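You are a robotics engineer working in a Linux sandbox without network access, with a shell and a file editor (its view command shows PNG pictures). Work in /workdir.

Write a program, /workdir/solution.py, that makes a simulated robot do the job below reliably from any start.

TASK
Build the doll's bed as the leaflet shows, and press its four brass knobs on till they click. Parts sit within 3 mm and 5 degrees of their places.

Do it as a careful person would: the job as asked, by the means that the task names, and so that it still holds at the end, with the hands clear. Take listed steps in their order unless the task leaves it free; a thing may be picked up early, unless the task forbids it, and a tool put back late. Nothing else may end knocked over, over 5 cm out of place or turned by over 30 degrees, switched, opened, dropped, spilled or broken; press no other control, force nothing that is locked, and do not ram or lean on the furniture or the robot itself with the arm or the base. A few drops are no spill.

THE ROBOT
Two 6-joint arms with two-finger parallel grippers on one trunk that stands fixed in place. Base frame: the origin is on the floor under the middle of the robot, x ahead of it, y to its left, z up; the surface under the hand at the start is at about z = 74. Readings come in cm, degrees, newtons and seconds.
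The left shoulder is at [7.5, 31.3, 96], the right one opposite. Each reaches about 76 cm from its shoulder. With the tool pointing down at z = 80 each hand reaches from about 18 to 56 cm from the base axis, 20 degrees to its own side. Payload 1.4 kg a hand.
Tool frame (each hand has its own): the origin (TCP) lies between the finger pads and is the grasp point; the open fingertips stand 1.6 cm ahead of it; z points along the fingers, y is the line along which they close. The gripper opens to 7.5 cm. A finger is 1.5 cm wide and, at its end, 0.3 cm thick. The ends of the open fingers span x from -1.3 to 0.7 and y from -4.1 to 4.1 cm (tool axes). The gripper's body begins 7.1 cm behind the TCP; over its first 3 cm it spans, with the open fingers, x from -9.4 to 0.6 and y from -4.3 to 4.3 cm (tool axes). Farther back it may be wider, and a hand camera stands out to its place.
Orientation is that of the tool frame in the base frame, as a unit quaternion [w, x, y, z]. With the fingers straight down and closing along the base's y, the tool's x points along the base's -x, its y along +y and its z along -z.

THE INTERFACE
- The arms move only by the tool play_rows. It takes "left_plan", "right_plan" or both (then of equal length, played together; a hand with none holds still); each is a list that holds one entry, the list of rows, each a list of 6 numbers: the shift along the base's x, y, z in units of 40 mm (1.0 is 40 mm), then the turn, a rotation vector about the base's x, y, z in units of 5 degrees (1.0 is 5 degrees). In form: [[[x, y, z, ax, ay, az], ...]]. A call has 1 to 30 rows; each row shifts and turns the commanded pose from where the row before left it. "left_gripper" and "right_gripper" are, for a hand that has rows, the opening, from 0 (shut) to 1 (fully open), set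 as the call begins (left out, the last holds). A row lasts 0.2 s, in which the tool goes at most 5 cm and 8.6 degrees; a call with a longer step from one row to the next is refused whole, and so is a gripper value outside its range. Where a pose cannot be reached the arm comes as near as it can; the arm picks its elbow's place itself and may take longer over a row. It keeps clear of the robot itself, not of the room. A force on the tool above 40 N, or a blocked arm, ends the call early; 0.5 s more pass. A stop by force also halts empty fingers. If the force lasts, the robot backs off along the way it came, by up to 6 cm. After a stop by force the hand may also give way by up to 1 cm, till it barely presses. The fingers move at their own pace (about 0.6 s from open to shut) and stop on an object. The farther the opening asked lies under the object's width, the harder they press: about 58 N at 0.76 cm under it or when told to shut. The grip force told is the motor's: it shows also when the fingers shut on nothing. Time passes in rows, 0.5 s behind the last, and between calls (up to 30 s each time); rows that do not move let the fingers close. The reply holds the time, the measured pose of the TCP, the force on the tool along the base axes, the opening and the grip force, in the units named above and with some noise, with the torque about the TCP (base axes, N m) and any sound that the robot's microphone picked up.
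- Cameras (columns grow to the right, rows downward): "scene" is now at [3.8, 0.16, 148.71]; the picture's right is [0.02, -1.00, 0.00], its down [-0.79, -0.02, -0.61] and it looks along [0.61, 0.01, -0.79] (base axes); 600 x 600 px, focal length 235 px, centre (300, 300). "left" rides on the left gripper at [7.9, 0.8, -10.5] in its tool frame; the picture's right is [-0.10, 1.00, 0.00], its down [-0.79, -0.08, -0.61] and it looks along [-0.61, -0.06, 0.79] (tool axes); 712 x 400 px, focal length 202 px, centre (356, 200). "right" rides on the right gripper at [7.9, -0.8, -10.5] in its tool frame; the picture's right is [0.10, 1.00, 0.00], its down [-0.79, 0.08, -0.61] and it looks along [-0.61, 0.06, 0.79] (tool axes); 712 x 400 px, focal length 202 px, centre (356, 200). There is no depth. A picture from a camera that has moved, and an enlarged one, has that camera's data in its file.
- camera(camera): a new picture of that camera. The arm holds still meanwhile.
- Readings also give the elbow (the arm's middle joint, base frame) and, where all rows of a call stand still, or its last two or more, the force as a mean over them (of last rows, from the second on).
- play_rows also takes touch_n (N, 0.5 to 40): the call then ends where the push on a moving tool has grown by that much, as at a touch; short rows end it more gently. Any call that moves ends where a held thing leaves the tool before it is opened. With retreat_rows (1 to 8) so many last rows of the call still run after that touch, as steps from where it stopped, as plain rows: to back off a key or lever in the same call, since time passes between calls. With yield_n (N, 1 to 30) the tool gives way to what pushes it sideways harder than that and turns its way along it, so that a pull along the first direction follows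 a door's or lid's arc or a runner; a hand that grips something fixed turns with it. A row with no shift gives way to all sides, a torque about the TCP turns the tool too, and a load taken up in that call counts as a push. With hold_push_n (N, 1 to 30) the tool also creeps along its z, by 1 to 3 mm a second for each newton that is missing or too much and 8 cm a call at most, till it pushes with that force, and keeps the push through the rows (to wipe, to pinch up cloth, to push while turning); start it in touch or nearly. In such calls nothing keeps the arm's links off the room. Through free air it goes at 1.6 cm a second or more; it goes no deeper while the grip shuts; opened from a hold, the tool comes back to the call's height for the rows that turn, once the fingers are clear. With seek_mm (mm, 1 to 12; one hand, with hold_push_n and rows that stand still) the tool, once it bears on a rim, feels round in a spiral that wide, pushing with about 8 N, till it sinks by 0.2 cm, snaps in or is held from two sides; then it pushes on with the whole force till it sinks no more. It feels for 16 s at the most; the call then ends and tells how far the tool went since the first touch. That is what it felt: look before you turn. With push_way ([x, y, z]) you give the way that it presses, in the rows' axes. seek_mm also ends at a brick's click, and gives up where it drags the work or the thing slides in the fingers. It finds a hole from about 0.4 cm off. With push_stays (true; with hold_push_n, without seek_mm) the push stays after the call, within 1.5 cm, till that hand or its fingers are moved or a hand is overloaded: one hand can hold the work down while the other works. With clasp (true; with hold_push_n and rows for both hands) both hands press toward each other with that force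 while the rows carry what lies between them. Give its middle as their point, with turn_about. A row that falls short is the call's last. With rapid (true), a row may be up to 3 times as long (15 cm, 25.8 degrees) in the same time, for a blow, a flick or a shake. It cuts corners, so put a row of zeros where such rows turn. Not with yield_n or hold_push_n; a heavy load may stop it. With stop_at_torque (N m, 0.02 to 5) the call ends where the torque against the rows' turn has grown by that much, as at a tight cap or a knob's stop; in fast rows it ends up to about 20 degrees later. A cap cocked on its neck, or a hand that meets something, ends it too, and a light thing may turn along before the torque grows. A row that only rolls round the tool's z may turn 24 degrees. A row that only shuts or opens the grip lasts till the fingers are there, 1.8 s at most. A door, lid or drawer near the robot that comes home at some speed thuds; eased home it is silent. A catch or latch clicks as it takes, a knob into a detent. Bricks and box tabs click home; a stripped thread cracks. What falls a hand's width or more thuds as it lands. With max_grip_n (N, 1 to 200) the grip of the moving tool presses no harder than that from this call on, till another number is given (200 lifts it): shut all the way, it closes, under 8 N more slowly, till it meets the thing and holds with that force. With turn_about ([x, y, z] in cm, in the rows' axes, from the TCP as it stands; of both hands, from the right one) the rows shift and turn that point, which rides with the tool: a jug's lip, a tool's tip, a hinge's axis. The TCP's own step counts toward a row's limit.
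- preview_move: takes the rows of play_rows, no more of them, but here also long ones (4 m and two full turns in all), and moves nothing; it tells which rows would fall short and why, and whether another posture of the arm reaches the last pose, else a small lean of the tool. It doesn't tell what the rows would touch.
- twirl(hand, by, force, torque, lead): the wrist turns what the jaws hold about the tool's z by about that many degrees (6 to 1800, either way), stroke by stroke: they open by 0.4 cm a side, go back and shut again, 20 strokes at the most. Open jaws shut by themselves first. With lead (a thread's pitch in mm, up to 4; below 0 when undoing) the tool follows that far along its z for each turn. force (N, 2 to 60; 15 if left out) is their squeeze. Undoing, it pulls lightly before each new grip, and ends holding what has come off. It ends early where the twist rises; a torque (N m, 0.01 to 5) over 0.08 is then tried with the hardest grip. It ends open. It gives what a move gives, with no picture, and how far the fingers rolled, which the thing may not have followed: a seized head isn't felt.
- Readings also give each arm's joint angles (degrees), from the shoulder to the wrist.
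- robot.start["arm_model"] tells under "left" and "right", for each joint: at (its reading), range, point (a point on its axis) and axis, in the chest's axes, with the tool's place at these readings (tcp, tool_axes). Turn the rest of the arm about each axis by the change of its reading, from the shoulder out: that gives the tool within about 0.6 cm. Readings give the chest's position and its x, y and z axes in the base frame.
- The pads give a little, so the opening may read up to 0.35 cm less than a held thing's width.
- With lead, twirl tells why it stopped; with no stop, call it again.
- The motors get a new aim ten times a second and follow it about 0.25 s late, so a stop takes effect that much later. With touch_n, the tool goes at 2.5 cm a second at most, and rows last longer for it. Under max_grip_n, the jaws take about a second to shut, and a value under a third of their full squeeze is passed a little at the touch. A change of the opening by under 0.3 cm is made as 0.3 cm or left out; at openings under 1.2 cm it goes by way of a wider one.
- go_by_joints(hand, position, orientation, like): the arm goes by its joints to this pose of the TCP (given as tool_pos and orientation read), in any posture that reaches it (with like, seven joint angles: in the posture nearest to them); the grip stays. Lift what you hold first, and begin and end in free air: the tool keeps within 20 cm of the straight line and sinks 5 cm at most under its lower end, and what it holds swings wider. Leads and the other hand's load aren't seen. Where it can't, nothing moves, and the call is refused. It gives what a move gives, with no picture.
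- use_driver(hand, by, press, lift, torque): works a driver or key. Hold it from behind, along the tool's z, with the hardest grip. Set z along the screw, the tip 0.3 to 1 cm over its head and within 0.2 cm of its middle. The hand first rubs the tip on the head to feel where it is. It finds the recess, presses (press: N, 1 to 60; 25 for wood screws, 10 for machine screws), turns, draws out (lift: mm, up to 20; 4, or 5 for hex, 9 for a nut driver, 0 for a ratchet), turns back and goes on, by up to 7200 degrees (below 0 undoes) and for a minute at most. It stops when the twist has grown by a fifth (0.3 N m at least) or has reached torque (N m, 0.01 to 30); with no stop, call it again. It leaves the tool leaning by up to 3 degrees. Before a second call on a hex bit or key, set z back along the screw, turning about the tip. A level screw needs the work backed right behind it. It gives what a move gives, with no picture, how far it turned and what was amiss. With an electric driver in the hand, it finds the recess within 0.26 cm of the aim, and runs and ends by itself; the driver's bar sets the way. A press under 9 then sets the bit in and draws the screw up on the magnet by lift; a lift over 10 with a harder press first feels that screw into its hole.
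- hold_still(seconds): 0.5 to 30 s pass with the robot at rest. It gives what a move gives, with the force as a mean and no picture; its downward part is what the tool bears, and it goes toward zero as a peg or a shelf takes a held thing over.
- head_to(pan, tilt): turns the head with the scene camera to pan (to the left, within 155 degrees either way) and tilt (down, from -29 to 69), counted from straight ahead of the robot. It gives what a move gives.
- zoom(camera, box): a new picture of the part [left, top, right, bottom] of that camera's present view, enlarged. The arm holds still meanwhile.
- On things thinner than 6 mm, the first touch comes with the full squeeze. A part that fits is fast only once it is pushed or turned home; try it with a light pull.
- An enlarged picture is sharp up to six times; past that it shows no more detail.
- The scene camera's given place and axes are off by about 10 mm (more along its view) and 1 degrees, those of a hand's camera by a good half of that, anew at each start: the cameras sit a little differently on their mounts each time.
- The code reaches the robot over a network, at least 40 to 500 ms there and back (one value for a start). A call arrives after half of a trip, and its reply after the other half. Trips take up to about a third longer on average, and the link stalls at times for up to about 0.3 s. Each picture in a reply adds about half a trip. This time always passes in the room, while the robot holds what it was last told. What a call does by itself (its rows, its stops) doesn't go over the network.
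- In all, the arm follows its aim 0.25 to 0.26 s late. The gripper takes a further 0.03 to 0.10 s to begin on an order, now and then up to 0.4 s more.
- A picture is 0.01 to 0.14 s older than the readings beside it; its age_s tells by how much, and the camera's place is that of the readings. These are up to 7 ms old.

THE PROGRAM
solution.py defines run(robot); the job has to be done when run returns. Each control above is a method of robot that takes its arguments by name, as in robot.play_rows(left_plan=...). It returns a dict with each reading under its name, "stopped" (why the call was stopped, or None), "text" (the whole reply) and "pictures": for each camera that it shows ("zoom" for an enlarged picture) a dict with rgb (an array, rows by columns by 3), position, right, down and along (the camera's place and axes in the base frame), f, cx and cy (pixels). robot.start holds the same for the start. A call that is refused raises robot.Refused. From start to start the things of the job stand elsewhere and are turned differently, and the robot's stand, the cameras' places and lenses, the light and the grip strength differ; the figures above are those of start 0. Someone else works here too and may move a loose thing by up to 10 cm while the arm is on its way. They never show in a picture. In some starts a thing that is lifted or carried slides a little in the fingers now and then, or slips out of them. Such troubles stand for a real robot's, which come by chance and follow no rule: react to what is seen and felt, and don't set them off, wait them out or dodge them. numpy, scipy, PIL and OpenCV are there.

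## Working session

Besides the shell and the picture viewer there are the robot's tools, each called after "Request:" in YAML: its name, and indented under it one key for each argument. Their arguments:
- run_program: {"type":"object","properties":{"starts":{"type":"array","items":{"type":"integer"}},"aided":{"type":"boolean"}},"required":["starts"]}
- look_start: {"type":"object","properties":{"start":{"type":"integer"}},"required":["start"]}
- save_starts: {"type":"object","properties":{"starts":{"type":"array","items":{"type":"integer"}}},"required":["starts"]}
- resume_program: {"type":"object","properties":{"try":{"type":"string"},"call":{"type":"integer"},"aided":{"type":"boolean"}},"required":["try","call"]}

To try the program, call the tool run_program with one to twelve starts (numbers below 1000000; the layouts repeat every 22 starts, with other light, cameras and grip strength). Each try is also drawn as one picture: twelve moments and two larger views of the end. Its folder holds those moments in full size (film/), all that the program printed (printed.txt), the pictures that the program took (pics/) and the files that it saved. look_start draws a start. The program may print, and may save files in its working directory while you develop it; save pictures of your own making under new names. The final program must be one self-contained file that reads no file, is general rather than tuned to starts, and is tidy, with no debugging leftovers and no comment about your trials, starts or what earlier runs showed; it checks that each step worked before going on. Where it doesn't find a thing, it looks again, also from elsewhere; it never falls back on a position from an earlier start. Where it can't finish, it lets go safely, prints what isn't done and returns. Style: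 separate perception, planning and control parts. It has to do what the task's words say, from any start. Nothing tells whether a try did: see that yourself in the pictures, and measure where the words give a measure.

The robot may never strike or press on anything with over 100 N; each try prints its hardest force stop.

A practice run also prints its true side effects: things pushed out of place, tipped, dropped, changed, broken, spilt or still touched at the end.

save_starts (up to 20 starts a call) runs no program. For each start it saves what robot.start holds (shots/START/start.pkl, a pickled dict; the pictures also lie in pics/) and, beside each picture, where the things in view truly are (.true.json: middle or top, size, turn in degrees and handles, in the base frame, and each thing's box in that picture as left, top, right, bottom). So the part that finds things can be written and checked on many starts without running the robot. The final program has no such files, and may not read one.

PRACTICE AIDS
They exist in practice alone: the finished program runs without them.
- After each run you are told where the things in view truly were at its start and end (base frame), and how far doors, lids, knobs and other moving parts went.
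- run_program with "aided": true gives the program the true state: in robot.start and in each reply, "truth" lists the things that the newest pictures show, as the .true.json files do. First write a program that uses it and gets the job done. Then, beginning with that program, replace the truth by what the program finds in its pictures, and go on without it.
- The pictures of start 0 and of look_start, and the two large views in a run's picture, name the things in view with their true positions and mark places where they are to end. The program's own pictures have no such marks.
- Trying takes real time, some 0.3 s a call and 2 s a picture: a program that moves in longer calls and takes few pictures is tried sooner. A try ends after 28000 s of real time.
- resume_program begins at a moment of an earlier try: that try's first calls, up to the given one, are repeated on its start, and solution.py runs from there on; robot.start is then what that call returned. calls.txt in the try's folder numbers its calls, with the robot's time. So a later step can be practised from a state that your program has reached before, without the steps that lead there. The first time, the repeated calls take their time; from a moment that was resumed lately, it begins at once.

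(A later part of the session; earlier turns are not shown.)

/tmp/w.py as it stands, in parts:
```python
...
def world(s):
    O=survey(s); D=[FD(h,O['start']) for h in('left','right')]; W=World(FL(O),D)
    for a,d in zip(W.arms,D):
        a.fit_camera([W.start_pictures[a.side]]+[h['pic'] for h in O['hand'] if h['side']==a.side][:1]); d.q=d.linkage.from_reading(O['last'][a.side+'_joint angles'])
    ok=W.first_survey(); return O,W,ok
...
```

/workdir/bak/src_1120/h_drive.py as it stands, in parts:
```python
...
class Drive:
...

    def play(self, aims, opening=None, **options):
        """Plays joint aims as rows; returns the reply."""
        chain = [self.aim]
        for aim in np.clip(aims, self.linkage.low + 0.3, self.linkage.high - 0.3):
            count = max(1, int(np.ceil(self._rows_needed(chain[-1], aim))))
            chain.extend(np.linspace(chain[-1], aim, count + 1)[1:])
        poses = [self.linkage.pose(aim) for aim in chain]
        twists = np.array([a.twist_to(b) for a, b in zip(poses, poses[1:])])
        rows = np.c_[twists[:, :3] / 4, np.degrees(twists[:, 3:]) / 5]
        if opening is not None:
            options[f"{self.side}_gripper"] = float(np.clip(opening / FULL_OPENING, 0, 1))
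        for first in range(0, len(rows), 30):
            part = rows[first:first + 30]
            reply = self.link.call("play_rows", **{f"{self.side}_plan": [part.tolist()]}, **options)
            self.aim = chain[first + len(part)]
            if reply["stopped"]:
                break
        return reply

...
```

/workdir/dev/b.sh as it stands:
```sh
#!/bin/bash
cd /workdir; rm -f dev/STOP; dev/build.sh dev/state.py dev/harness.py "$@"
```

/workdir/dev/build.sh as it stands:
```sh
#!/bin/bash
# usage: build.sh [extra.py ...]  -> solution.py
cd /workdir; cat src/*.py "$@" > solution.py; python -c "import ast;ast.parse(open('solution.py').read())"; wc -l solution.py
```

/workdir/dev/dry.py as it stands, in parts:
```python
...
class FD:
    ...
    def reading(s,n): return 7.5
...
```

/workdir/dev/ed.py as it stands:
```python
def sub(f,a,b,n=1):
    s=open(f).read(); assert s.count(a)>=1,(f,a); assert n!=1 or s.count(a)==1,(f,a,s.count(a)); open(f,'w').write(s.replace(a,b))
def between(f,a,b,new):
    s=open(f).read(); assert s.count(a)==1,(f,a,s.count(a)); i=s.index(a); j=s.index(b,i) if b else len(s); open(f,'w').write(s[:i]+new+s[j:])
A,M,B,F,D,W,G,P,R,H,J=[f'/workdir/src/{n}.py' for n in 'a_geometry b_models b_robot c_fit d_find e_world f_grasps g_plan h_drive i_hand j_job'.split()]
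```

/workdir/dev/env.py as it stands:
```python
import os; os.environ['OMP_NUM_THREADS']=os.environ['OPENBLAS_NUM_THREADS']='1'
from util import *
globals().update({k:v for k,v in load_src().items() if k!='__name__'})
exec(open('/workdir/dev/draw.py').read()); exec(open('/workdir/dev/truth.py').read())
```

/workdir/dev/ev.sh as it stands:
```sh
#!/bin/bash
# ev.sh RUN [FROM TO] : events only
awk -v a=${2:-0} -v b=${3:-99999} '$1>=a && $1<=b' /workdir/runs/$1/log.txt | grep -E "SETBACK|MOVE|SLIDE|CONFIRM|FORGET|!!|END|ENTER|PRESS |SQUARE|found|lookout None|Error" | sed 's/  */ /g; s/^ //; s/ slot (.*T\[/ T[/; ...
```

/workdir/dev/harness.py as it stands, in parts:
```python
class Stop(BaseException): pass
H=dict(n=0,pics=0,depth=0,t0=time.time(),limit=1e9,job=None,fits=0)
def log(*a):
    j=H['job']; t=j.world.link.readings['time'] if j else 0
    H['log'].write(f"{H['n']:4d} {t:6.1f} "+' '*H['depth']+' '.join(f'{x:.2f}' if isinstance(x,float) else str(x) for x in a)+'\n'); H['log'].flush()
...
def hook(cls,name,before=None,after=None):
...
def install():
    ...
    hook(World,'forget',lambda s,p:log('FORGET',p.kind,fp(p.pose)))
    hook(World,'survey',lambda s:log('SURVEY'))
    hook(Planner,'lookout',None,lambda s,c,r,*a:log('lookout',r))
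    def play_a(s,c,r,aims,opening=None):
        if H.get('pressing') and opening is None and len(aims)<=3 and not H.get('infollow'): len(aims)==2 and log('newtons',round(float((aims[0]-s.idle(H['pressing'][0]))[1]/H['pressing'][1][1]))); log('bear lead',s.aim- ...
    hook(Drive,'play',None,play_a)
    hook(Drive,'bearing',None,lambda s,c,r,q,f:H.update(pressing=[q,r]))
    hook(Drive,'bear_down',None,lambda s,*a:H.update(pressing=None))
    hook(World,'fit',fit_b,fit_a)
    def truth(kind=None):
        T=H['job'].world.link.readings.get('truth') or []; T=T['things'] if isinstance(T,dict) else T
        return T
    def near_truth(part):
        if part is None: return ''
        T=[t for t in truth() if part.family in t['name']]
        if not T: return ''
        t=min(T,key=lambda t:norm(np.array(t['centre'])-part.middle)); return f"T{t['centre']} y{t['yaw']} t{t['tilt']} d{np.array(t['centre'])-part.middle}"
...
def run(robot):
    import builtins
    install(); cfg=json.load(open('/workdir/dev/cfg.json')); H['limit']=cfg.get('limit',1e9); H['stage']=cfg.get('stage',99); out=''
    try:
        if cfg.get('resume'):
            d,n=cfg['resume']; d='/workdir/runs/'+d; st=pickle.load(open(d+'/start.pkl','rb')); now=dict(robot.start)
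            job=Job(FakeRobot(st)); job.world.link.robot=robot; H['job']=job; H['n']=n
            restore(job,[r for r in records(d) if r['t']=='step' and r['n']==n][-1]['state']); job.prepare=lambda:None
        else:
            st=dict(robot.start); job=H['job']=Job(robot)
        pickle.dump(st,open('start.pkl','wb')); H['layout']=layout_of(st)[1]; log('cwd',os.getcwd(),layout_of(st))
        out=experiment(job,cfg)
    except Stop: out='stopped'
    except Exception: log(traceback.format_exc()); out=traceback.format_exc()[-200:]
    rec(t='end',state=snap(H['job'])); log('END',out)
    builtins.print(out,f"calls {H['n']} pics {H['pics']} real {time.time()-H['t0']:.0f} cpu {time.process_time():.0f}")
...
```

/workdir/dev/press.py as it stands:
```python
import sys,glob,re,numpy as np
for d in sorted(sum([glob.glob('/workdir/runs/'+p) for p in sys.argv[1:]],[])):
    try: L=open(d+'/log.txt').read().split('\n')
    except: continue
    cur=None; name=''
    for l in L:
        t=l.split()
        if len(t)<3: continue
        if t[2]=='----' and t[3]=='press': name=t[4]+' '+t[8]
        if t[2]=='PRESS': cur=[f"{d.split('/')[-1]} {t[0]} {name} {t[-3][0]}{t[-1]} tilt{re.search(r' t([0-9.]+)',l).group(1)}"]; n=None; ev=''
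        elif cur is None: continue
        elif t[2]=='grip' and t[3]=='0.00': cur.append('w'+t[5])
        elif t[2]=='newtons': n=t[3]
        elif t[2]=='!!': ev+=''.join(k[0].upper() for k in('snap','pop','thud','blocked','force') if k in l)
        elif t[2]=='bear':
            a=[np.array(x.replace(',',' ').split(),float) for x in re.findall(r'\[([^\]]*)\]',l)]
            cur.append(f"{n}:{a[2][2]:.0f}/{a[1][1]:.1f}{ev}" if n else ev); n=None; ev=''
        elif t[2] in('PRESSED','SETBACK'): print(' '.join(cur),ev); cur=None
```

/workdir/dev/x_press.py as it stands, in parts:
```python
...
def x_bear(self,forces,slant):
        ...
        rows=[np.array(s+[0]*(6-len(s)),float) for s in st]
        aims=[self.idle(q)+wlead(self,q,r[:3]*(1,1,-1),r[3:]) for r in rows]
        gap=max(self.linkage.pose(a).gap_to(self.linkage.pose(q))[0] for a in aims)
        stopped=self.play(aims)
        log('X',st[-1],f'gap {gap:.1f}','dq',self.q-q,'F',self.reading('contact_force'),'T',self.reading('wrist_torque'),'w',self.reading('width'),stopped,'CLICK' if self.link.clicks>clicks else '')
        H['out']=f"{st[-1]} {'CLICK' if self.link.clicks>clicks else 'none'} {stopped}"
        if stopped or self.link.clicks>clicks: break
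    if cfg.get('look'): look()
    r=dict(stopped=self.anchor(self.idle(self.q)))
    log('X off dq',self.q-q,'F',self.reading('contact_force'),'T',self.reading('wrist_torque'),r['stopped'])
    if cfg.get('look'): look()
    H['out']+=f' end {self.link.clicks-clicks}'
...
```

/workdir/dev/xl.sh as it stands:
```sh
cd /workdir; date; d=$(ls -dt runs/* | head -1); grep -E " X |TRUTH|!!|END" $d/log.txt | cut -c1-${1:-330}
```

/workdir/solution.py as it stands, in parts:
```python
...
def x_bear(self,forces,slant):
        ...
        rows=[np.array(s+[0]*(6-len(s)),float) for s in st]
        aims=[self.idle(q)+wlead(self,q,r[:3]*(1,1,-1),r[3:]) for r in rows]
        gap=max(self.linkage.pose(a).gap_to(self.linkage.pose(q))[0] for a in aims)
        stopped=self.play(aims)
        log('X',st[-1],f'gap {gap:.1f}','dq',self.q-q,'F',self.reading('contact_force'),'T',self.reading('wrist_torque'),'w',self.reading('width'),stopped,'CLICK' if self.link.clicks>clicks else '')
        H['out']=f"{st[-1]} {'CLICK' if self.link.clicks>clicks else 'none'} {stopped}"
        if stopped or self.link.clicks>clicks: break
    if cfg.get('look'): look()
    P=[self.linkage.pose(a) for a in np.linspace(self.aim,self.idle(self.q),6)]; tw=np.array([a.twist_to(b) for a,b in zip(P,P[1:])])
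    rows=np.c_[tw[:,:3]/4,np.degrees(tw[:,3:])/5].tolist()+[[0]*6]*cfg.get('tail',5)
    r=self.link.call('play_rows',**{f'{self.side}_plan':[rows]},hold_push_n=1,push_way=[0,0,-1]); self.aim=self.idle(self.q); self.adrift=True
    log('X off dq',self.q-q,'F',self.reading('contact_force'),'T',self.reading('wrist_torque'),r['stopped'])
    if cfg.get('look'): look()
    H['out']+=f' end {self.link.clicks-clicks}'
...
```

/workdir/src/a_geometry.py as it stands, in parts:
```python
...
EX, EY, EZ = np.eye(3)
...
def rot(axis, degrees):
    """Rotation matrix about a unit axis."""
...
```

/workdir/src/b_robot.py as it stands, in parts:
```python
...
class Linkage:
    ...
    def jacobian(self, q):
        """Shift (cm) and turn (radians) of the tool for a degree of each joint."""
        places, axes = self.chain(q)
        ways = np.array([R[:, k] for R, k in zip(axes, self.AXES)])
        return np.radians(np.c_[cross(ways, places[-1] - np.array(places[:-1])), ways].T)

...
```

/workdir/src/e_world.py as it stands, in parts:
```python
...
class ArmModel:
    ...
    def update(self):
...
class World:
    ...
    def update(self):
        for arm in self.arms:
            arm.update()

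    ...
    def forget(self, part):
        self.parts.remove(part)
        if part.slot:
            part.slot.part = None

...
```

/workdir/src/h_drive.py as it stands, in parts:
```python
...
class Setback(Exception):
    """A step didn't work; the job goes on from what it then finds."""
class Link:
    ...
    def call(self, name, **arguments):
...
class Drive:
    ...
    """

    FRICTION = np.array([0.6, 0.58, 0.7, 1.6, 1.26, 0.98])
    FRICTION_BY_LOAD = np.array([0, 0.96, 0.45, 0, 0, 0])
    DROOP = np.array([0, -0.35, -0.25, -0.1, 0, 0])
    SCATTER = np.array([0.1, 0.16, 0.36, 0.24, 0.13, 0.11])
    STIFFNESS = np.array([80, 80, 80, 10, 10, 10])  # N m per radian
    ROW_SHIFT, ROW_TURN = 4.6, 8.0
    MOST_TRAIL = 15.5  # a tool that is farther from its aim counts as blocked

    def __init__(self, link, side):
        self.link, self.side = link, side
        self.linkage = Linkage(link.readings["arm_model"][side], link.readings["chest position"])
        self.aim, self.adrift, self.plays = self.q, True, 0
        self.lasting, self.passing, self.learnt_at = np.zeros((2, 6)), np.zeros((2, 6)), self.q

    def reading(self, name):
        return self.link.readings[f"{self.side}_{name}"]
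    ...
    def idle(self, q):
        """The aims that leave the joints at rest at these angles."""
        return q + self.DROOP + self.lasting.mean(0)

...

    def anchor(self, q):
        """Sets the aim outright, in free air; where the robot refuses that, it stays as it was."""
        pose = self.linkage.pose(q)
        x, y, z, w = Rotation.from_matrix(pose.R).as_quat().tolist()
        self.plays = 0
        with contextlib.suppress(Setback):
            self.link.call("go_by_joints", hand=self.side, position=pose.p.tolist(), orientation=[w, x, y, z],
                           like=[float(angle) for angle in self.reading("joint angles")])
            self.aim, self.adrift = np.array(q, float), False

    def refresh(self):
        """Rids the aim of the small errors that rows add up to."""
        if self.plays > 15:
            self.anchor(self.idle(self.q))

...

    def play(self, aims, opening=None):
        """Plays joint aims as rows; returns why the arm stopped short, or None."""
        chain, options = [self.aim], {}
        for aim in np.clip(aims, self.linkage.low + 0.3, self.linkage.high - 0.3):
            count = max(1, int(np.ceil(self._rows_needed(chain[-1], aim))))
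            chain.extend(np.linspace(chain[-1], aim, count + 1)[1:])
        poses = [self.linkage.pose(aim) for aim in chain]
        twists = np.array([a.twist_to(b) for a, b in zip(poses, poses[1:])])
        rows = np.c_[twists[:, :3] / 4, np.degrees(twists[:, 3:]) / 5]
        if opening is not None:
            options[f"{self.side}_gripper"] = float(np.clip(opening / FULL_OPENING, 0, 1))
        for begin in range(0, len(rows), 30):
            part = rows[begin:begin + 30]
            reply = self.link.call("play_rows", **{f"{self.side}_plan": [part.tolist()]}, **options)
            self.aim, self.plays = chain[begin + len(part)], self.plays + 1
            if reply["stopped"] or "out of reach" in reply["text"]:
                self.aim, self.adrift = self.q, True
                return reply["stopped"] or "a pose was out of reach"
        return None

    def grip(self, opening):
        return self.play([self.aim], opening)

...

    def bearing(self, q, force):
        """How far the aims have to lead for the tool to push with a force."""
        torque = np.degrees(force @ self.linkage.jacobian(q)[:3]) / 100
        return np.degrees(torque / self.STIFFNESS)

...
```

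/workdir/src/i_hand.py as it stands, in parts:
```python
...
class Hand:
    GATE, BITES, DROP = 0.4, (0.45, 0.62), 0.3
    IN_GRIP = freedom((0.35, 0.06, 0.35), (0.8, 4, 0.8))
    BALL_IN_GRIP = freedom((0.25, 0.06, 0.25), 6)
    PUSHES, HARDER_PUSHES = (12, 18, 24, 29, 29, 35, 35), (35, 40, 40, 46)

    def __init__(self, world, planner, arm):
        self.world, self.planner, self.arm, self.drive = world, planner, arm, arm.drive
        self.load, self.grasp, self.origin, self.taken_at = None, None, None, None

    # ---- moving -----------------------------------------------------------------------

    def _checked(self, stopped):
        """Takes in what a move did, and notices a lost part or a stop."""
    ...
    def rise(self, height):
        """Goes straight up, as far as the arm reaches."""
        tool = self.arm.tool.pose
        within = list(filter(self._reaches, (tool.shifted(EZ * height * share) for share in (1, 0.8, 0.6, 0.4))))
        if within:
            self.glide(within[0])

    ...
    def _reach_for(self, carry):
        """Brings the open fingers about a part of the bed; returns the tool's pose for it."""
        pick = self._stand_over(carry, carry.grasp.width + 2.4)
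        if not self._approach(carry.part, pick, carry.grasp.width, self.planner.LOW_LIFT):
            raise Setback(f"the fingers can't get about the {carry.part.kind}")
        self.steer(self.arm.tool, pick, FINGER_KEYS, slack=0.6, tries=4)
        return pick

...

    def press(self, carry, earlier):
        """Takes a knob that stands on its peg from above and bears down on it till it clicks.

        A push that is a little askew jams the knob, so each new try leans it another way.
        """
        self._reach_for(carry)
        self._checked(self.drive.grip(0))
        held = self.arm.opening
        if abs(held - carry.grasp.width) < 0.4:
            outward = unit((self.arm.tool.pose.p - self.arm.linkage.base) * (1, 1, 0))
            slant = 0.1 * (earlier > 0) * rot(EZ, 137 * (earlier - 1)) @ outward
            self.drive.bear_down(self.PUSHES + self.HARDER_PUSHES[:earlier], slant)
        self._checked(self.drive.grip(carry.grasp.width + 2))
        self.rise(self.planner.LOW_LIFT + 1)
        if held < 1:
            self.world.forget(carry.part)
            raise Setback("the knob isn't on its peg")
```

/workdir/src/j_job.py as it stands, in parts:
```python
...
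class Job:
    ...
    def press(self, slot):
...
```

```bash
cd /workdir; python - <<'EOF'
import sys; sys.path.insert(0,'dev')
from ed import *
between(R,"    def bearing(self, q, force):",None,'''    def bearing(self, q, force, torque):
        """The aims with which the tool, held at these angles, exerts a force and a torque."""
        torques = np.degrees(np.r_[force / 100, torque] @ self.linkage.jacobian(q))
        return self.idle(q) + np.degrees(torques / self.STIFFNESS)

    def bear_down(self, forces, rocking):
        """Pushes down with one force after another till a click is heard, then eases off.

        A push that is a little askew jams, so the tool rocks all round with a torque meanwhile.
        """
        q, clicks = self.q, self.link.clicks
        torques = [rocking * rot(EZ, 60 * k) @ (1, 0, 0.6 * (-1) ** k) for k in range(6)] + [np.zeros(3)]
        stopped = self.play([self.bearing(q, -forces[0] * EZ, torques[-1])])
        for newtons in forces:
            if stopped or self.link.clicks > clicks:
                break
            aims = [self.bearing(q, -self.OVER_FRICTION * newtons * EZ, torque) for torque in torques]
            stopped = self.play(np.repeat(aims, 2, 0), hold_push_n=newtons, push_way=[0, 0, -1])
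            if self.reading("contact_force")[2] < newtons - 13:  # under the load the robot has dropped the aim
                self.aim, stopped = self.q, True
        if not self.anchor(self.idle(self.q)):
            self.play([self.idle(self.q)])
''')
sub(R,'''    def play(self, aims, opening=None):
        """Plays joint aims as rows; returns why the arm stopped short, or None."""
        chain, options = [self.aim], {}''','''    def play(self, aims, opening=None, **options):
        """Plays joint aims as rows; returns why the arm stopped short, or None."""
        chain = [self.aim]''')
sub(R,"    MOST_TRAIL = 15.5  # a tool that is farther from its aim counts as blocked\n","    OVER_FRICTION = 1.15\n")
between(R,"    def anchor(self, q):","    def refresh(self):",'''    def anchor(self, q):
        """Sets the aim outright; returns False if the robot refuses that and it stays as it was."""
        pose = self.linkage.pose(q)
        x, y, z, w = Rotation.from_matrix(pose.R).as_quat().tolist()
        self.plays = 0
        try:
            self.link.call("go_by_joints", hand=self.side, position=pose.p.tolist(), orientation=[w, x, y, z],
                           like=[float(angle) for angle in self.reading("joint angles")])
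        except Setback:
            return False
        self.aim, self.adrift = np.array(q, float), False
        return True

''')
sub(H,"PUSHES, HARDER_PUSHES = (12, 18, 24, 29, 29, 35, 35), (35, 40, 40, 46)","PUSHES, ROCKING = (15, 20, 25, 30, 30), (0.6, 0.8, 0.45, 1.0)")
between(H,"    def press(self, carry, earlier):",None,'''    def press(self, carry, earlier):
        """Takes a knob that stands on its peg from above and bears down on it till it clicks."""
        self._reach_for(carry)
        self._checked(self.drive.grip(0))
        held = self.arm.opening
        if abs(held - carry.grasp.width) < 0.4:
            self.drive.bear_down(self.PUSHES, self.ROCKING[earlier % len(self.ROCKING)])
        self._checked(self.drive.grip(carry.grasp.width + 2))
        self.rise(self.planner.LOW_LIFT + 1)
        if held < 1:
            self.world.forget(carry.part)
            raise Setback("the knob isn't on its peg")
''')
f='dev/harness.py'
between(f,"    def play_a(s,c,r,aims,opening=None):","    hook(World,'fit',fit_b,fit_a)",'''    def play_a(s,c,r,aims,opening=None,**k):
        if H.get('pressing') is not None: log('newtons',k.get('hold_push_n',0)); log('bear lead',s.aim-s.q,'dq',s.q-H['pressing'],'F',s.reading('contact_force'),r)
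    hook(Drive,'play',None,play_a)
    def bd_a(s,*a): log('bear lead',s.aim-s.q,'dq',s.q-H['pressing'],'F',s.reading('contact_force')); H.update(pressing=None)
    hook(Drive,'bear_down',lambda s,*a:H.update(pressing=s.q),bd_a)
''')
import json
json.dump(dict(resume=['027_start67',752],limit=5000,setbacks=7),open('/workdir/dev/cfg.json','w'))
EOF
grep -n contextlib src/*.py; dev/b.sh
```

```text
src/a_geometry.py:7:import contextlib
src/g_plan.py:53:    @contextlib.contextmanager
3312 solution.py
```

Request:
resume_program:
  try: "027_start67"
  call: 752
  aided: true

```text
start 67: the program ran to its end; ended at 1305 s after 262 calls; force stops 0; side effects: none; picture: runs/032_start67/film.png
truly, at the start (base frame, cm): short bed end middle [60.4, -25.1, 81.5], turned -85.0 degrees; side rail middle [52.5, 15.5, 76.4], turned 0.0 degrees; side rail middle [52.5, 20.2, 76.4], turned 0.0 degrees; bed slat middle [37.3, 31.8, 75.6], turned -112.0 degrees; bed slat middle [44.7, 31.0, 75.6], turned -90.0 degrees; bed slat middle [49.9, 31.0, 75.6], turned -90.0 degrees; bed slat middle [55.1, 31.0, 75.6], turned -90.0 degrees; bed slat middle [67.7, 29.1, 75.6], turned 85.0 degrees; tall heart panel middle [53.5, -41.0, 81.0], turned -90.0 degrees; short heart panel middle [53.5, -36.0, 78.5], turned -90.0 degrees; bed knob middle [41.4, -14.7, 76.0], turned 25.0 degrees; bed knob middle [34.4, -41.1, 75.1], turned 84.0 degrees; bed knob middle [56.9, -16.8, 76.0], turned 53.0 degrees; bed knob middle [44.5, -28.5, 76.0], turned 48.0 degrees; panel holder middle [53.5, -38.5, 76.3], turned -90.0 degrees
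truly, at the end (base frame, cm): short bed end middle [46.7, -18.9, 81.5], turned -89.0 degrees; side rail middle [40.7, -5.5, 80.9], turned -89.0 degrees; side rail middle [52.4, -5.2, 80.9], turned 91.0 degrees; bed slat middle [46.4, 4.3, 82.0], turned -179.0 degrees; bed slat middle [46.4, -0.5, 82.0], turned -179.0 degrees; bed slat middle [46.7, -14.9, 82.0], turned -179.0 degrees; bed slat middle [46.5, -10.1, 82.0], turned -179.0 degrees; bed slat middle [46.5, -5.3, 82.0], turned 1.0 degrees; tall heart panel middle [46.3, 8.1, 87.9], turned -89.0 degrees; short heart panel middle [46.7, -18.8, 85.4], turned -89.0 degrees; bed knob middle [55.2, -18.7, 88.8], turned -98.0 degrees; bed knob middle [38.2, -19.0, 88.8], turned -131.0 degrees; bed knob middle [54.8, 8.3, 92.8], turned -164.0 degrees; bed knob middle [37.8, 8.0, 92.8], turned 165.0 degrees
undone [] calls 1014 pics 121 real 469 cpu 56
```

```bash
cd /workdir; python dev/press2.py '032_*'; python dev/press.py '032_*'; grep -E "bear|!!|anchor|END|SETBACK|----" runs/032*/log.txt | cut -c1-200 | head -70
```

```text
67 far tall l35 15:(-3,-2,-6|0.1,1.0) 20:(-4,-2,-10|-0.2,1.7) 25:(-1,-2,-4|-0.2,0.4)SB off:(0,-2,-2|-0.2,0.1) 
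67 far short r20 15:(-2,1,-3|0.6,0.4) 20:(-2,1,-4|0.9,0.6) 25:(-0,1,-2|0.8,0.3)SB off:(1,1,-2|0.9,0.1) 
67 near tall l15 15:(-1,-0,-4|-0.1,0.8)S off:(-0,0,-2|-0.2,0.5) 
67 near short r10 15:(0,1,-1|0.1,0.1) 20:(-0,0,-2|0.1,0.1)S off:(0,0,-1|0.1,-0.1) 
032_start67 753 far tall l35 tilt0.9 w2.03 0:10/0.3 15:17/0.4 20:24/0.5 25:4/0.2SB  
032_start67 859 far short r20 tilt0.2 w2.03 0:13/-0.1 15:20/-0.1 20:23/0.0 25:3/0.1SB  
032_start67 922 near tall l15 tilt0.5 w2.03 0:11/0.2 15:17/0.4S  
032_start67 998 near short r10 tilt0.5 w2.03 0:14/0.1 15:18/0.2 20:22/0.2S  
 752  942.0 ---- press far knob of the tall end
 763  963.6    bear lead [-0.01  4.93  3.29  7.06  1.95 -0.28] dq [0.01 0.31 0.11 0.42 0.74 0.  ] F [-2.7, 1.9, 10.0] None
 764  967.0    bear lead [ 0.12  5.65  3.64  8.59  2.37 -0.82] dq [-0.12  0.41  0.31  0.01  0.72  0.5 ] F [-0.9, -0.1, 17.0] None
 765  970.5    bear lead [ 0.02  7.63  4.62 11.46  2.71 -0.94] dq [-0.02  0.53  0.72  0.01  1.41  0.52] F [0.9, -0.3, 23.8] None
 766  972.0     !! play_rows stopped in row 5 (left hand): the arm was blocked; the commanded pose is now the measured one heard: snap | stopped in row 5 (left hand): the arm was blocked; the commande
 766  972.0    bear lead [0. 0. 0. 0. 0. 0.] dq [-0.05  0.24  0.3  -0.36  0.51  0.11] F [-0.7, -0.3, 4.2] stopped in row 5 (left hand): the arm was blocked; the commanded pose is now the measured one
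 767  972.8    anchor l [-0.   -0.09 -0.07 -0.11 -0.17 -0.02]
 767  972.8   bear lead [ 0.01 -0.16 -0.18  0.09  0.16 -0.02] dq [-0.06  0.14  0.23 -0.47  0.34  0.1 ] F [-4.5, 1.0, 0.0]
 773  975.8 ---- square short end
 811 1015.6  ---- fill far knob of the short end
 814 1025.7    anchor r [-0.01  0.   -0.01  0.01 -0.03  0.  ]
 816 1025.7  ---- fill far knob of the short end
 858 1076.2 ---- press far knob of the short end
 862 1092.2   anchor r [ 0.04  0.09 -0.23  0.14  0.01 -0.03]
 871 1100.6    bear lead [-0.01  5.07  2.15  1.94 -0.85  0.27] dq [ 0.03 -0.07  0.53 -0.07 -0.21  0.03] F [2.2, -0.1, 13.3] None
 872 1104.0    bear lead [ 0.09  5.86  2.38  2.51 -0.69 -0.36] dq [-0.07 -0.08  0.73 -0.35 -0.54  0.71] F [3.5, 0.6, 20.5] None
 873 1107.4    bear lead [ 0.18  7.73  3.54  3.21 -0.85 -0.46] dq [-0.16  0.04  0.71 -0.31 -0.79  0.91] F [-4.8, -2.1, 23.0] None
 874 1109.4     !! play_rows stopped in row 8 (right hand): the arm was blocked; the commanded pose is now the measured one heard: snap | stopped in row 8 (right hand): the arm was blocked; the comman
 874 1109.4    bear lead [0. 0. 0. 0. 0. 0.] dq [-0.22  0.08  0.37 -0.4  -1.04 -0.4 ] F [1.4, 0.3, 3.3] stopped in row 8 (right hand): the arm was blocked; the commanded pose is now the measured one
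 875 1110.2    anchor r [-0.04 -0.05 -0.05 -0.08  0.02  0.02]
 875 1110.2   bear lead [ 0.06 -0.14 -0.22  0.02  0.01  0.01] dq [-0.26  0.03  0.32 -0.48 -1.02 -0.38] F [1.7, 0.0, 1.1]
 881 1112.9  ---- fill near knob of the tall end
 919 1157.5 ---- press near knob of the tall end
 922 1171.2  anchor r [-0.09 -0.06  0.08 -0.11  0.1   0.11]
 931 1184.7    bear lead [ 0.12  3.46  2.49  0.75  0.44 -0.2 ] dq [-0.09  0.21  0.12  0.02  0.02  0.04] F [-2.0, 0.9, 11.0] None
 932 1188.0     !! play_rows None heard: snap
 932 1188.0    bear lead [-0.07  3.86  2.8   0.95  0.01 -0.28] dq [ 0.1   0.4   0.23 -0.06  0.52  0.1 ] F [1.6, -1.8, 17.2] None
 933 1188.9    anchor l [ 0.1  -0.18 -0.12 -0.03 -0.05  0.05]
 933 1188.9   bear lead [-0.07 -0.09 -0.07 -0.01  0.07 -0.05] dq [ 0.2   0.21  0.11 -0.08  0.48  0.15] F [-2.2, 2.0, -0.5]
 938 1191.6  ---- fill near knob of the short end
 952 1218.0  ---- fill near knob of the short end
 961 1239.1    anchor r [-0.    0.05 -0.05  0.06 -0.   -0.01]
 997 1271.4 ---- press near knob of the short end
1005 1289.9    bear lead [-0.07  3.08  2.22 -1.52 -0.28  0.27] dq [ 0.07  0.13  0.    0.02 -0.01 -0.02] F [3.2, -0.2, 13.7] None
1006 1293.3    bear lead [-0.01  3.55  2.57 -1.6  -0.33 -0.25] dq [ 0.01  0.17  0.03 -0.11 -0.01  0.54] F [0.1, 0.1, 18.0] None
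1007 1296.7     !! play_rows None heard: snap
1007 1296.7    bear lead [ 0.07  4.83  3.28 -1.93 -0.34 -0.03] dq [-0.07  0.21  0.24 -0.32 -0.13  0.4 ] F [0.4, 0.2, 22.5] None
1008 1297.5    anchor r [-0.01 -0.18  0.06 -0.14  0.09 -0.01]
1008 1297.5   bear lead [ 0.01 -0.04 -0.26  0.04 -0.06  0.05] dq [-0.08  0.02  0.3  -0.46 -0.04  0.39] F [-0.6, 0.3, 0.1]
1014 1305.2 END undone []
```

```bash
cd /workdir; cp -r src bak/src_0910
python - <<'EOF'
import json
hp=lambda n,to,rows=3: dict(hold_push_n=n,push_way=[0,0,-1],rows=rows,to=to,over=1)
seq=[[[0,0,15]]*2,hp(20,[0,0,23]),hp(25,[0,0,29])]
for n,f in ((25,29),(30,34)):
    for s in (1,-1,1):
        seq.append(hp(n,[0,0,f,0,0,0.3*s]))
seq+=[hp(30,[0,0,34,0,0,-0.3],8)]
json.dump(dict(resume=['027_start67',752],seq=seq,look=0,limit=5000),open('/workdir/dev/cfg.json','w'))
s=open('dev/x_press.py').read()
i=s.index("    P=[self.linkage.pose(a) for a in np.linspace(self.aim,self.idle(self.q),6)]"); j=s.index("    log('X off dq'")
s=s[:i]+"    r=dict(stopped=self.anchor(self.idle(self.q)))\n"+s[j:]
open('dev/x_press.py','w').write(s)
EOF
dev/b.sh dev/x_press.py
```

```text
3356 solution.py
```

Request:
resume_program:
  try: "027_start67"
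  call: 752
  aided: true

```text
start 67: the program ran to its end; ended at 961 s after 10 calls; force stops 0; side effects: bed knob is still touched; picture: runs/033_start67/film.png
truly, at the start (base frame, cm): short bed end middle [60.4, -25.1, 81.5], turned -85.0 degrees; side rail middle [52.5, 15.5, 76.4], turned 0.0 degrees; side rail middle [52.5, 20.2, 76.4], turned 0.0 degrees; bed slat middle [37.3, 31.8, 75.6], turned -112.0 degrees; bed slat middle [44.7, 31.0, 75.6], turned -90.0 degrees; bed slat middle [49.9, 31.0, 75.6], turned -90.0 degrees; bed slat middle [55.1, 31.0, 75.6], turned -90.0 degrees; bed slat middle [67.7, 29.1, 75.6], turned 85.0 degrees; tall heart panel middle [53.5, -41.0, 81.0], turned -90.0 degrees; short heart panel middle [53.5, -36.0, 78.5], turned -90.0 degrees; bed knob middle [41.4, -14.7, 76.0], turned 25.0 degrees; bed knob middle [34.4, -41.1, 75.1], turned 84.0 degrees; bed knob middle [56.9, -16.8, 76.0], turned 53.0 degrees; bed knob middle [44.5, -28.5, 76.0], turned 48.0 degrees; panel holder middle [53.5, -38.5, 76.3], turned -90.0 degrees
truly, at the end (base frame, cm): short bed end middle [46.3, -18.8, 81.5], turned -90.0 degrees; side rail middle [40.5, -5.4, 80.9], turned -90.0 degrees; side rail middle [52.1, -5.2, 80.9], turned 90.0 degrees; bed slat middle [46.3, 4.3, 82.0], turned -179.0 degrees; bed slat middle [46.2, -0.5, 82.0], turned -179.0 degrees; bed slat middle [46.3, -14.9, 82.0], turned -180.0 degrees; bed slat middle [46.2, -10.1, 82.0], turned -179.0 degrees; bed slat middle [46.2, -5.3, 82.0], turned 1.0 degrees; tall heart panel middle [46.2, 8.2, 87.9], turned -89.0 degrees; short heart panel middle [46.4, -18.8, 85.4], turned -90.0 degrees; bed knob middle [37.8, -31.5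, 76.0], turned 92.0 degrees; bed knob middle [34.4, -41.1, 75.1], turned 84.0 degrees; bed knob middle [54.8, 8.4, 92.9], turned -163.0 degrees; bed knob middle [44.6, -28.6, 76.0], turned -41.0 degrees; tall bed end middle [46.3, 8.2, 83.5], turned -89.0 degrees; green felt board middle [54.0, -5.0, 74.4], turned -90.0 degrees

  File "solution.py", line 2307, in call
    raise Setback(f"{name} was refused: {refusal}") from refusal
<run_path>.Setback: play_rows was refused: row 1 steps farther than a row can; nothing moved
 calls 761 pics 4 real 17 cpu 2
```

```bash
bash /workdir/dev/xl.sh 250
```

```text
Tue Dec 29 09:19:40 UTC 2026
 761  960.8   X [0, 0, 15] gap 8.8 dq [-0.    0.26  0.17  0.46  0.55  0.01] F [-0.8, -0.1, 11.7] T [0.17, 0.0, -0.02] w 2.03 None 
 761  960.8 END 
```

```bash
cd /workdir; python - <<'EOF'
import json
hp=lambda n,to,rows=3: dict(hold_push_n=n,push_way=[0,0,-1],rows=rows,to=to,over=2)
seq=[[[0,0,15]]*2,hp(20,[0,0,23]),hp(25,[0,0,29])]
for n,f in ((25,29),(30,34)):
    for s in (1,-1,1):
        seq.append(hp(n,[0,0,f,0,0,0.3*s]))
seq+=[hp(30,[0,0,34,0,0,-0.3],8)]
json.dump(dict(resume=['027_start67',752],seq=seq,look=0,limit=5000),open('/workdir/dev/cfg.json','w'))
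EOF
```

```text
(no output)
```

Request:
resume_program:
  try: "027_start67"
  call: 752
  aided: true

```text
start 67: the program ran to its end; ended at 972 s after 21 calls; force stops 0; side effects: none; picture: runs/034_start67/film.png
truly, at the start (base frame, cm): short bed end middle [60.4, -25.1, 81.5], turned -85.0 degrees; side rail middle [52.5, 15.5, 76.4], turned 0.0 degrees; side rail middle [52.5, 20.2, 76.4], turned 0.0 degrees; bed slat middle [37.3, 31.8, 75.6], turned -112.0 degrees; bed slat middle [44.7, 31.0, 75.6], turned -90.0 degrees; bed slat middle [49.9, 31.0, 75.6], turned -90.0 degrees; bed slat middle [55.1, 31.0, 75.6], turned -90.0 degrees; bed slat middle [67.7, 29.1, 75.6], turned 85.0 degrees; tall heart panel middle [53.5, -41.0, 81.0], turned -90.0 degrees; short heart panel middle [53.5, -36.0, 78.5], turned -90.0 degrees; bed knob middle [41.4, -14.7, 76.0], turned 25.0 degrees; bed knob middle [34.4, -41.1, 75.1], turned 84.0 degrees; bed knob middle [56.9, -16.8, 76.0], turned 53.0 degrees; bed knob middle [44.5, -28.5, 76.0], turned 48.0 degrees; panel holder middle [53.5, -38.5, 76.3], turned -90.0 degrees
truly, at the end (base frame, cm): short bed end middle [46.3, -18.8, 81.5], turned -89.0 degrees; side rail middle [40.5, -5.4, 80.9], turned -90.0 degrees; side rail middle [52.1, -5.2, 80.9], turned 90.0 degrees; bed slat middle [46.3, 4.3, 82.0], turned -179.0 degrees; bed slat middle [46.2, -0.5, 82.0], turned -179.0 degrees; bed slat middle [46.3, -14.9, 82.0], turned -179.0 degrees; bed slat middle [46.2, -10.1, 82.0], turned -179.0 degrees; bed slat middle [46.2, -5.3, 82.0], turned 1.0 degrees; tall heart panel middle [46.2, 8.2, 87.9], turned -89.0 degrees; short heart panel middle [46.4, -18.8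, 85.4], turned -89.0 degrees; bed knob middle [37.8, -31.5, 76.0], turned 92.0 degrees; bed knob middle [34.4, -41.1, 75.1], turned 84.0 degrees; bed knob middle [54.8, 8.4, 92.9], turned -164.0 degrees; bed knob middle [44.6, -28.6, 76.0], turned -41.0 degrees; tall bed end middle [46.3, 8.2, 83.5], turned -89.0 degrees; green felt board middle [54.0, -5.0, 74.4], turned -90.0 degrees
none stopped in row 3 (left hand): the arm was blocked (hand on something outside); the commanded pose is now the measured one end 0 calls 773 pics 8 real 39 cpu 3
```

```bash
bash /workdir/dev/xl.sh 250
```

```text
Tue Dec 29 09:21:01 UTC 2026
 764  964.9   X [0, 0, 15] gap 8.7 dq [-0.11  0.19  0.41  0.12  0.81 -0.04] F [2.8, -0.7, 14.4] T [0.1, 0.05, -0.01] w 2.03 None 
 765  966.1   X 20 [0, 0, 23] dq [-0.08  0.34  0.9   0.19  1.02 -0.01] F [2.9, -2.4, 23.1] T [0.01, 0.02, -0.08] w 2.03 None 
 766  967.8   !! play_rows stopped in row 3 (left hand): the arm was blocked (hand on something outside); the commanded pose is now the measured one stopped in row 3 (left hand): the arm was blocked (hand on something outside); the commanded pose is 
 766  967.8   X 25 [0, 0, 29] dq [-0.04  0.01  0.41 -0.4   0.62 -0.04] F [-0.7, 0.5, 5.6] T [0.06, 0.09, 0.02] w 2.03 stopped in row 3 (left hand): the arm was blocked (hand on something outside); the commanded pose is now the measured one 
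 767  968.5   X off dq [-0.02 -0.1   0.34 -0.46  0.44 -0.04] F [1.8, -1.0, 0.2] T [0.06, 0.06, -0.03] True
 773  971.3 END none stopped in row 3 (left hand): the arm was blocked (hand on something outside); the commanded pose is now the measured one end 0
```

```bash
cd /workdir; python - <<'EOF'
import sys; sys.path.insert(0,'dev')
from ed import *
sub(R,"        torques = [rocking * rot(EZ, 60 * k) @ (1, 0, 0.6 * (-1) ** k) for k in range(6)] + [np.zeros(3)]",
      "        torques = [rot(EZ, 60 * k) @ rocking + 0.4 * (-1) ** k * EZ for k in range(6)] + [np.zeros(3)]")
sub(R,"so the tool rocks all round with a torque meanwhile.","so meanwhile the tool rocks with a torque that goes round.")
sub(H,"PUSHES, ROCKING = (15, 20, 25, 30, 30), (0.6, 0.8, 0.45, 1.0)","PUSHES, ROCKING = (15, 19, 22, 24.5, 27, 30), (0.6, 0.8)")
sub(H,"self.drive.bear_down(self.PUSHES, self.ROCKING[earlier % len(self.ROCKING)])","self.drive.bear_down(self.PUSHES, self.ROCKING[earlier % 2] * rot(EZ, 137 * earlier) @ EX)")
EOF
bash dev/ev.sh 027_start68 1100 1400 200 | tail -50
```

```text
1109 !! play_rows None heard: snap
1115 FORGET knob (38.1,-45.4,76.0 y139.7 t162.0)
1117 found ['knob(38.4,-45.7,76.0 y14.5 t97.4)']
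1117 SETBACK no knob was within reach
1122 MOVE knob (38.3,-45.7,76.0 y19.4 t97.4) -> near knob of the short end (36.1,-20.4,89.1 y-29.4) right cost 0.6 lean 22
1125 FORGET knob (38.3,-45.8,76.0 y118.5 t163.6)
1128 found ['knob(38.5,-45.9,76.0 y14.8 t96.4)']
1128 SETBACK no knob was within reach
1133 MOVE knob (38.4,-45.8,76.0 y12.0 t96.4) -> near knob of the short end (36.1,-20.4,89.1 y-29.4) right cost 0.4 lean 21
1136 FORGET knob (38.3,-45.8,76.0 y121.2 t163.3)
1139 found ['knob(38.5,-45.8,76.0 y15.3 t96.7)']
1139 SETBACK no knob was within reach
1144 MOVE knob (38.3,-45.7,76.0 y16.5 t96.7) -> near knob of the short end (36.1,-20.4,89.1 y-29.4) right cost 0.4 lean 22
1147 FORGET knob (38.3,-45.8,76.0 y120.5 t163.5)
1150 found ['knob(37.9,-44.6,76.0 y-152.7 t93.5)']
1150 SETBACK no knob was within reach
1156 MOVE knob (38.0,-44.6,76.0 y-156.2 t93.5) -> near knob of the short end (36.1,-20.4,89.1 y135.6) right cost 0.7 lean 19
1159 FORGET knob (38.4,-45.8,76.0 y122.0 t162.3)
1162 found ['knob(38.0,-44.7,76.0 y166.5 t95.7)']
1162 SETBACK no knob was within reach
1167 MOVE knob (38.0,-45.0,76.0 y169.5 t95.7) -> near knob of the short end (36.1,-20.4,89.1 y-29.4) right cost 0.8 lean 21
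1170 FORGET knob (38.3,-45.8,76.0 y118.5 t162.6)
1173 found ['knob(38.5,-45.7,76.0 y15.0 t96.7)']
1173 SETBACK no knob was within reach
1178 MOVE knob (38.3,-45.6,76.0 y20.3 t96.7) -> near knob of the short end (36.1,-20.4,89.1 y-29.4) right cost 0.5 lean 22
1181 FORGET knob (38.3,-45.8,76.0 y120.3 t163.6)
1184 found ['knob(38.5,-45.7,76.0 y16.3 t97.0)']
1184 SETBACK no knob was within reach
1189 MOVE knob (38.4,-45.8,76.0 y15.8 t97.0) -> near knob of the short end (36.1,-20.4,89.1 y-29.4) right cost 0.5 lean 22
1192 FORGET knob (38.3,-45.8,76.0 y119.0 t163.5)
1195 found ['knob(38.0,-44.7,76.0 y-149.2 t94.8)']
1195 SETBACK no knob was within reach
1196 END undone ["the near knob of the short end isn't in", "the far knob of the tall end hasn't clicked"]
```

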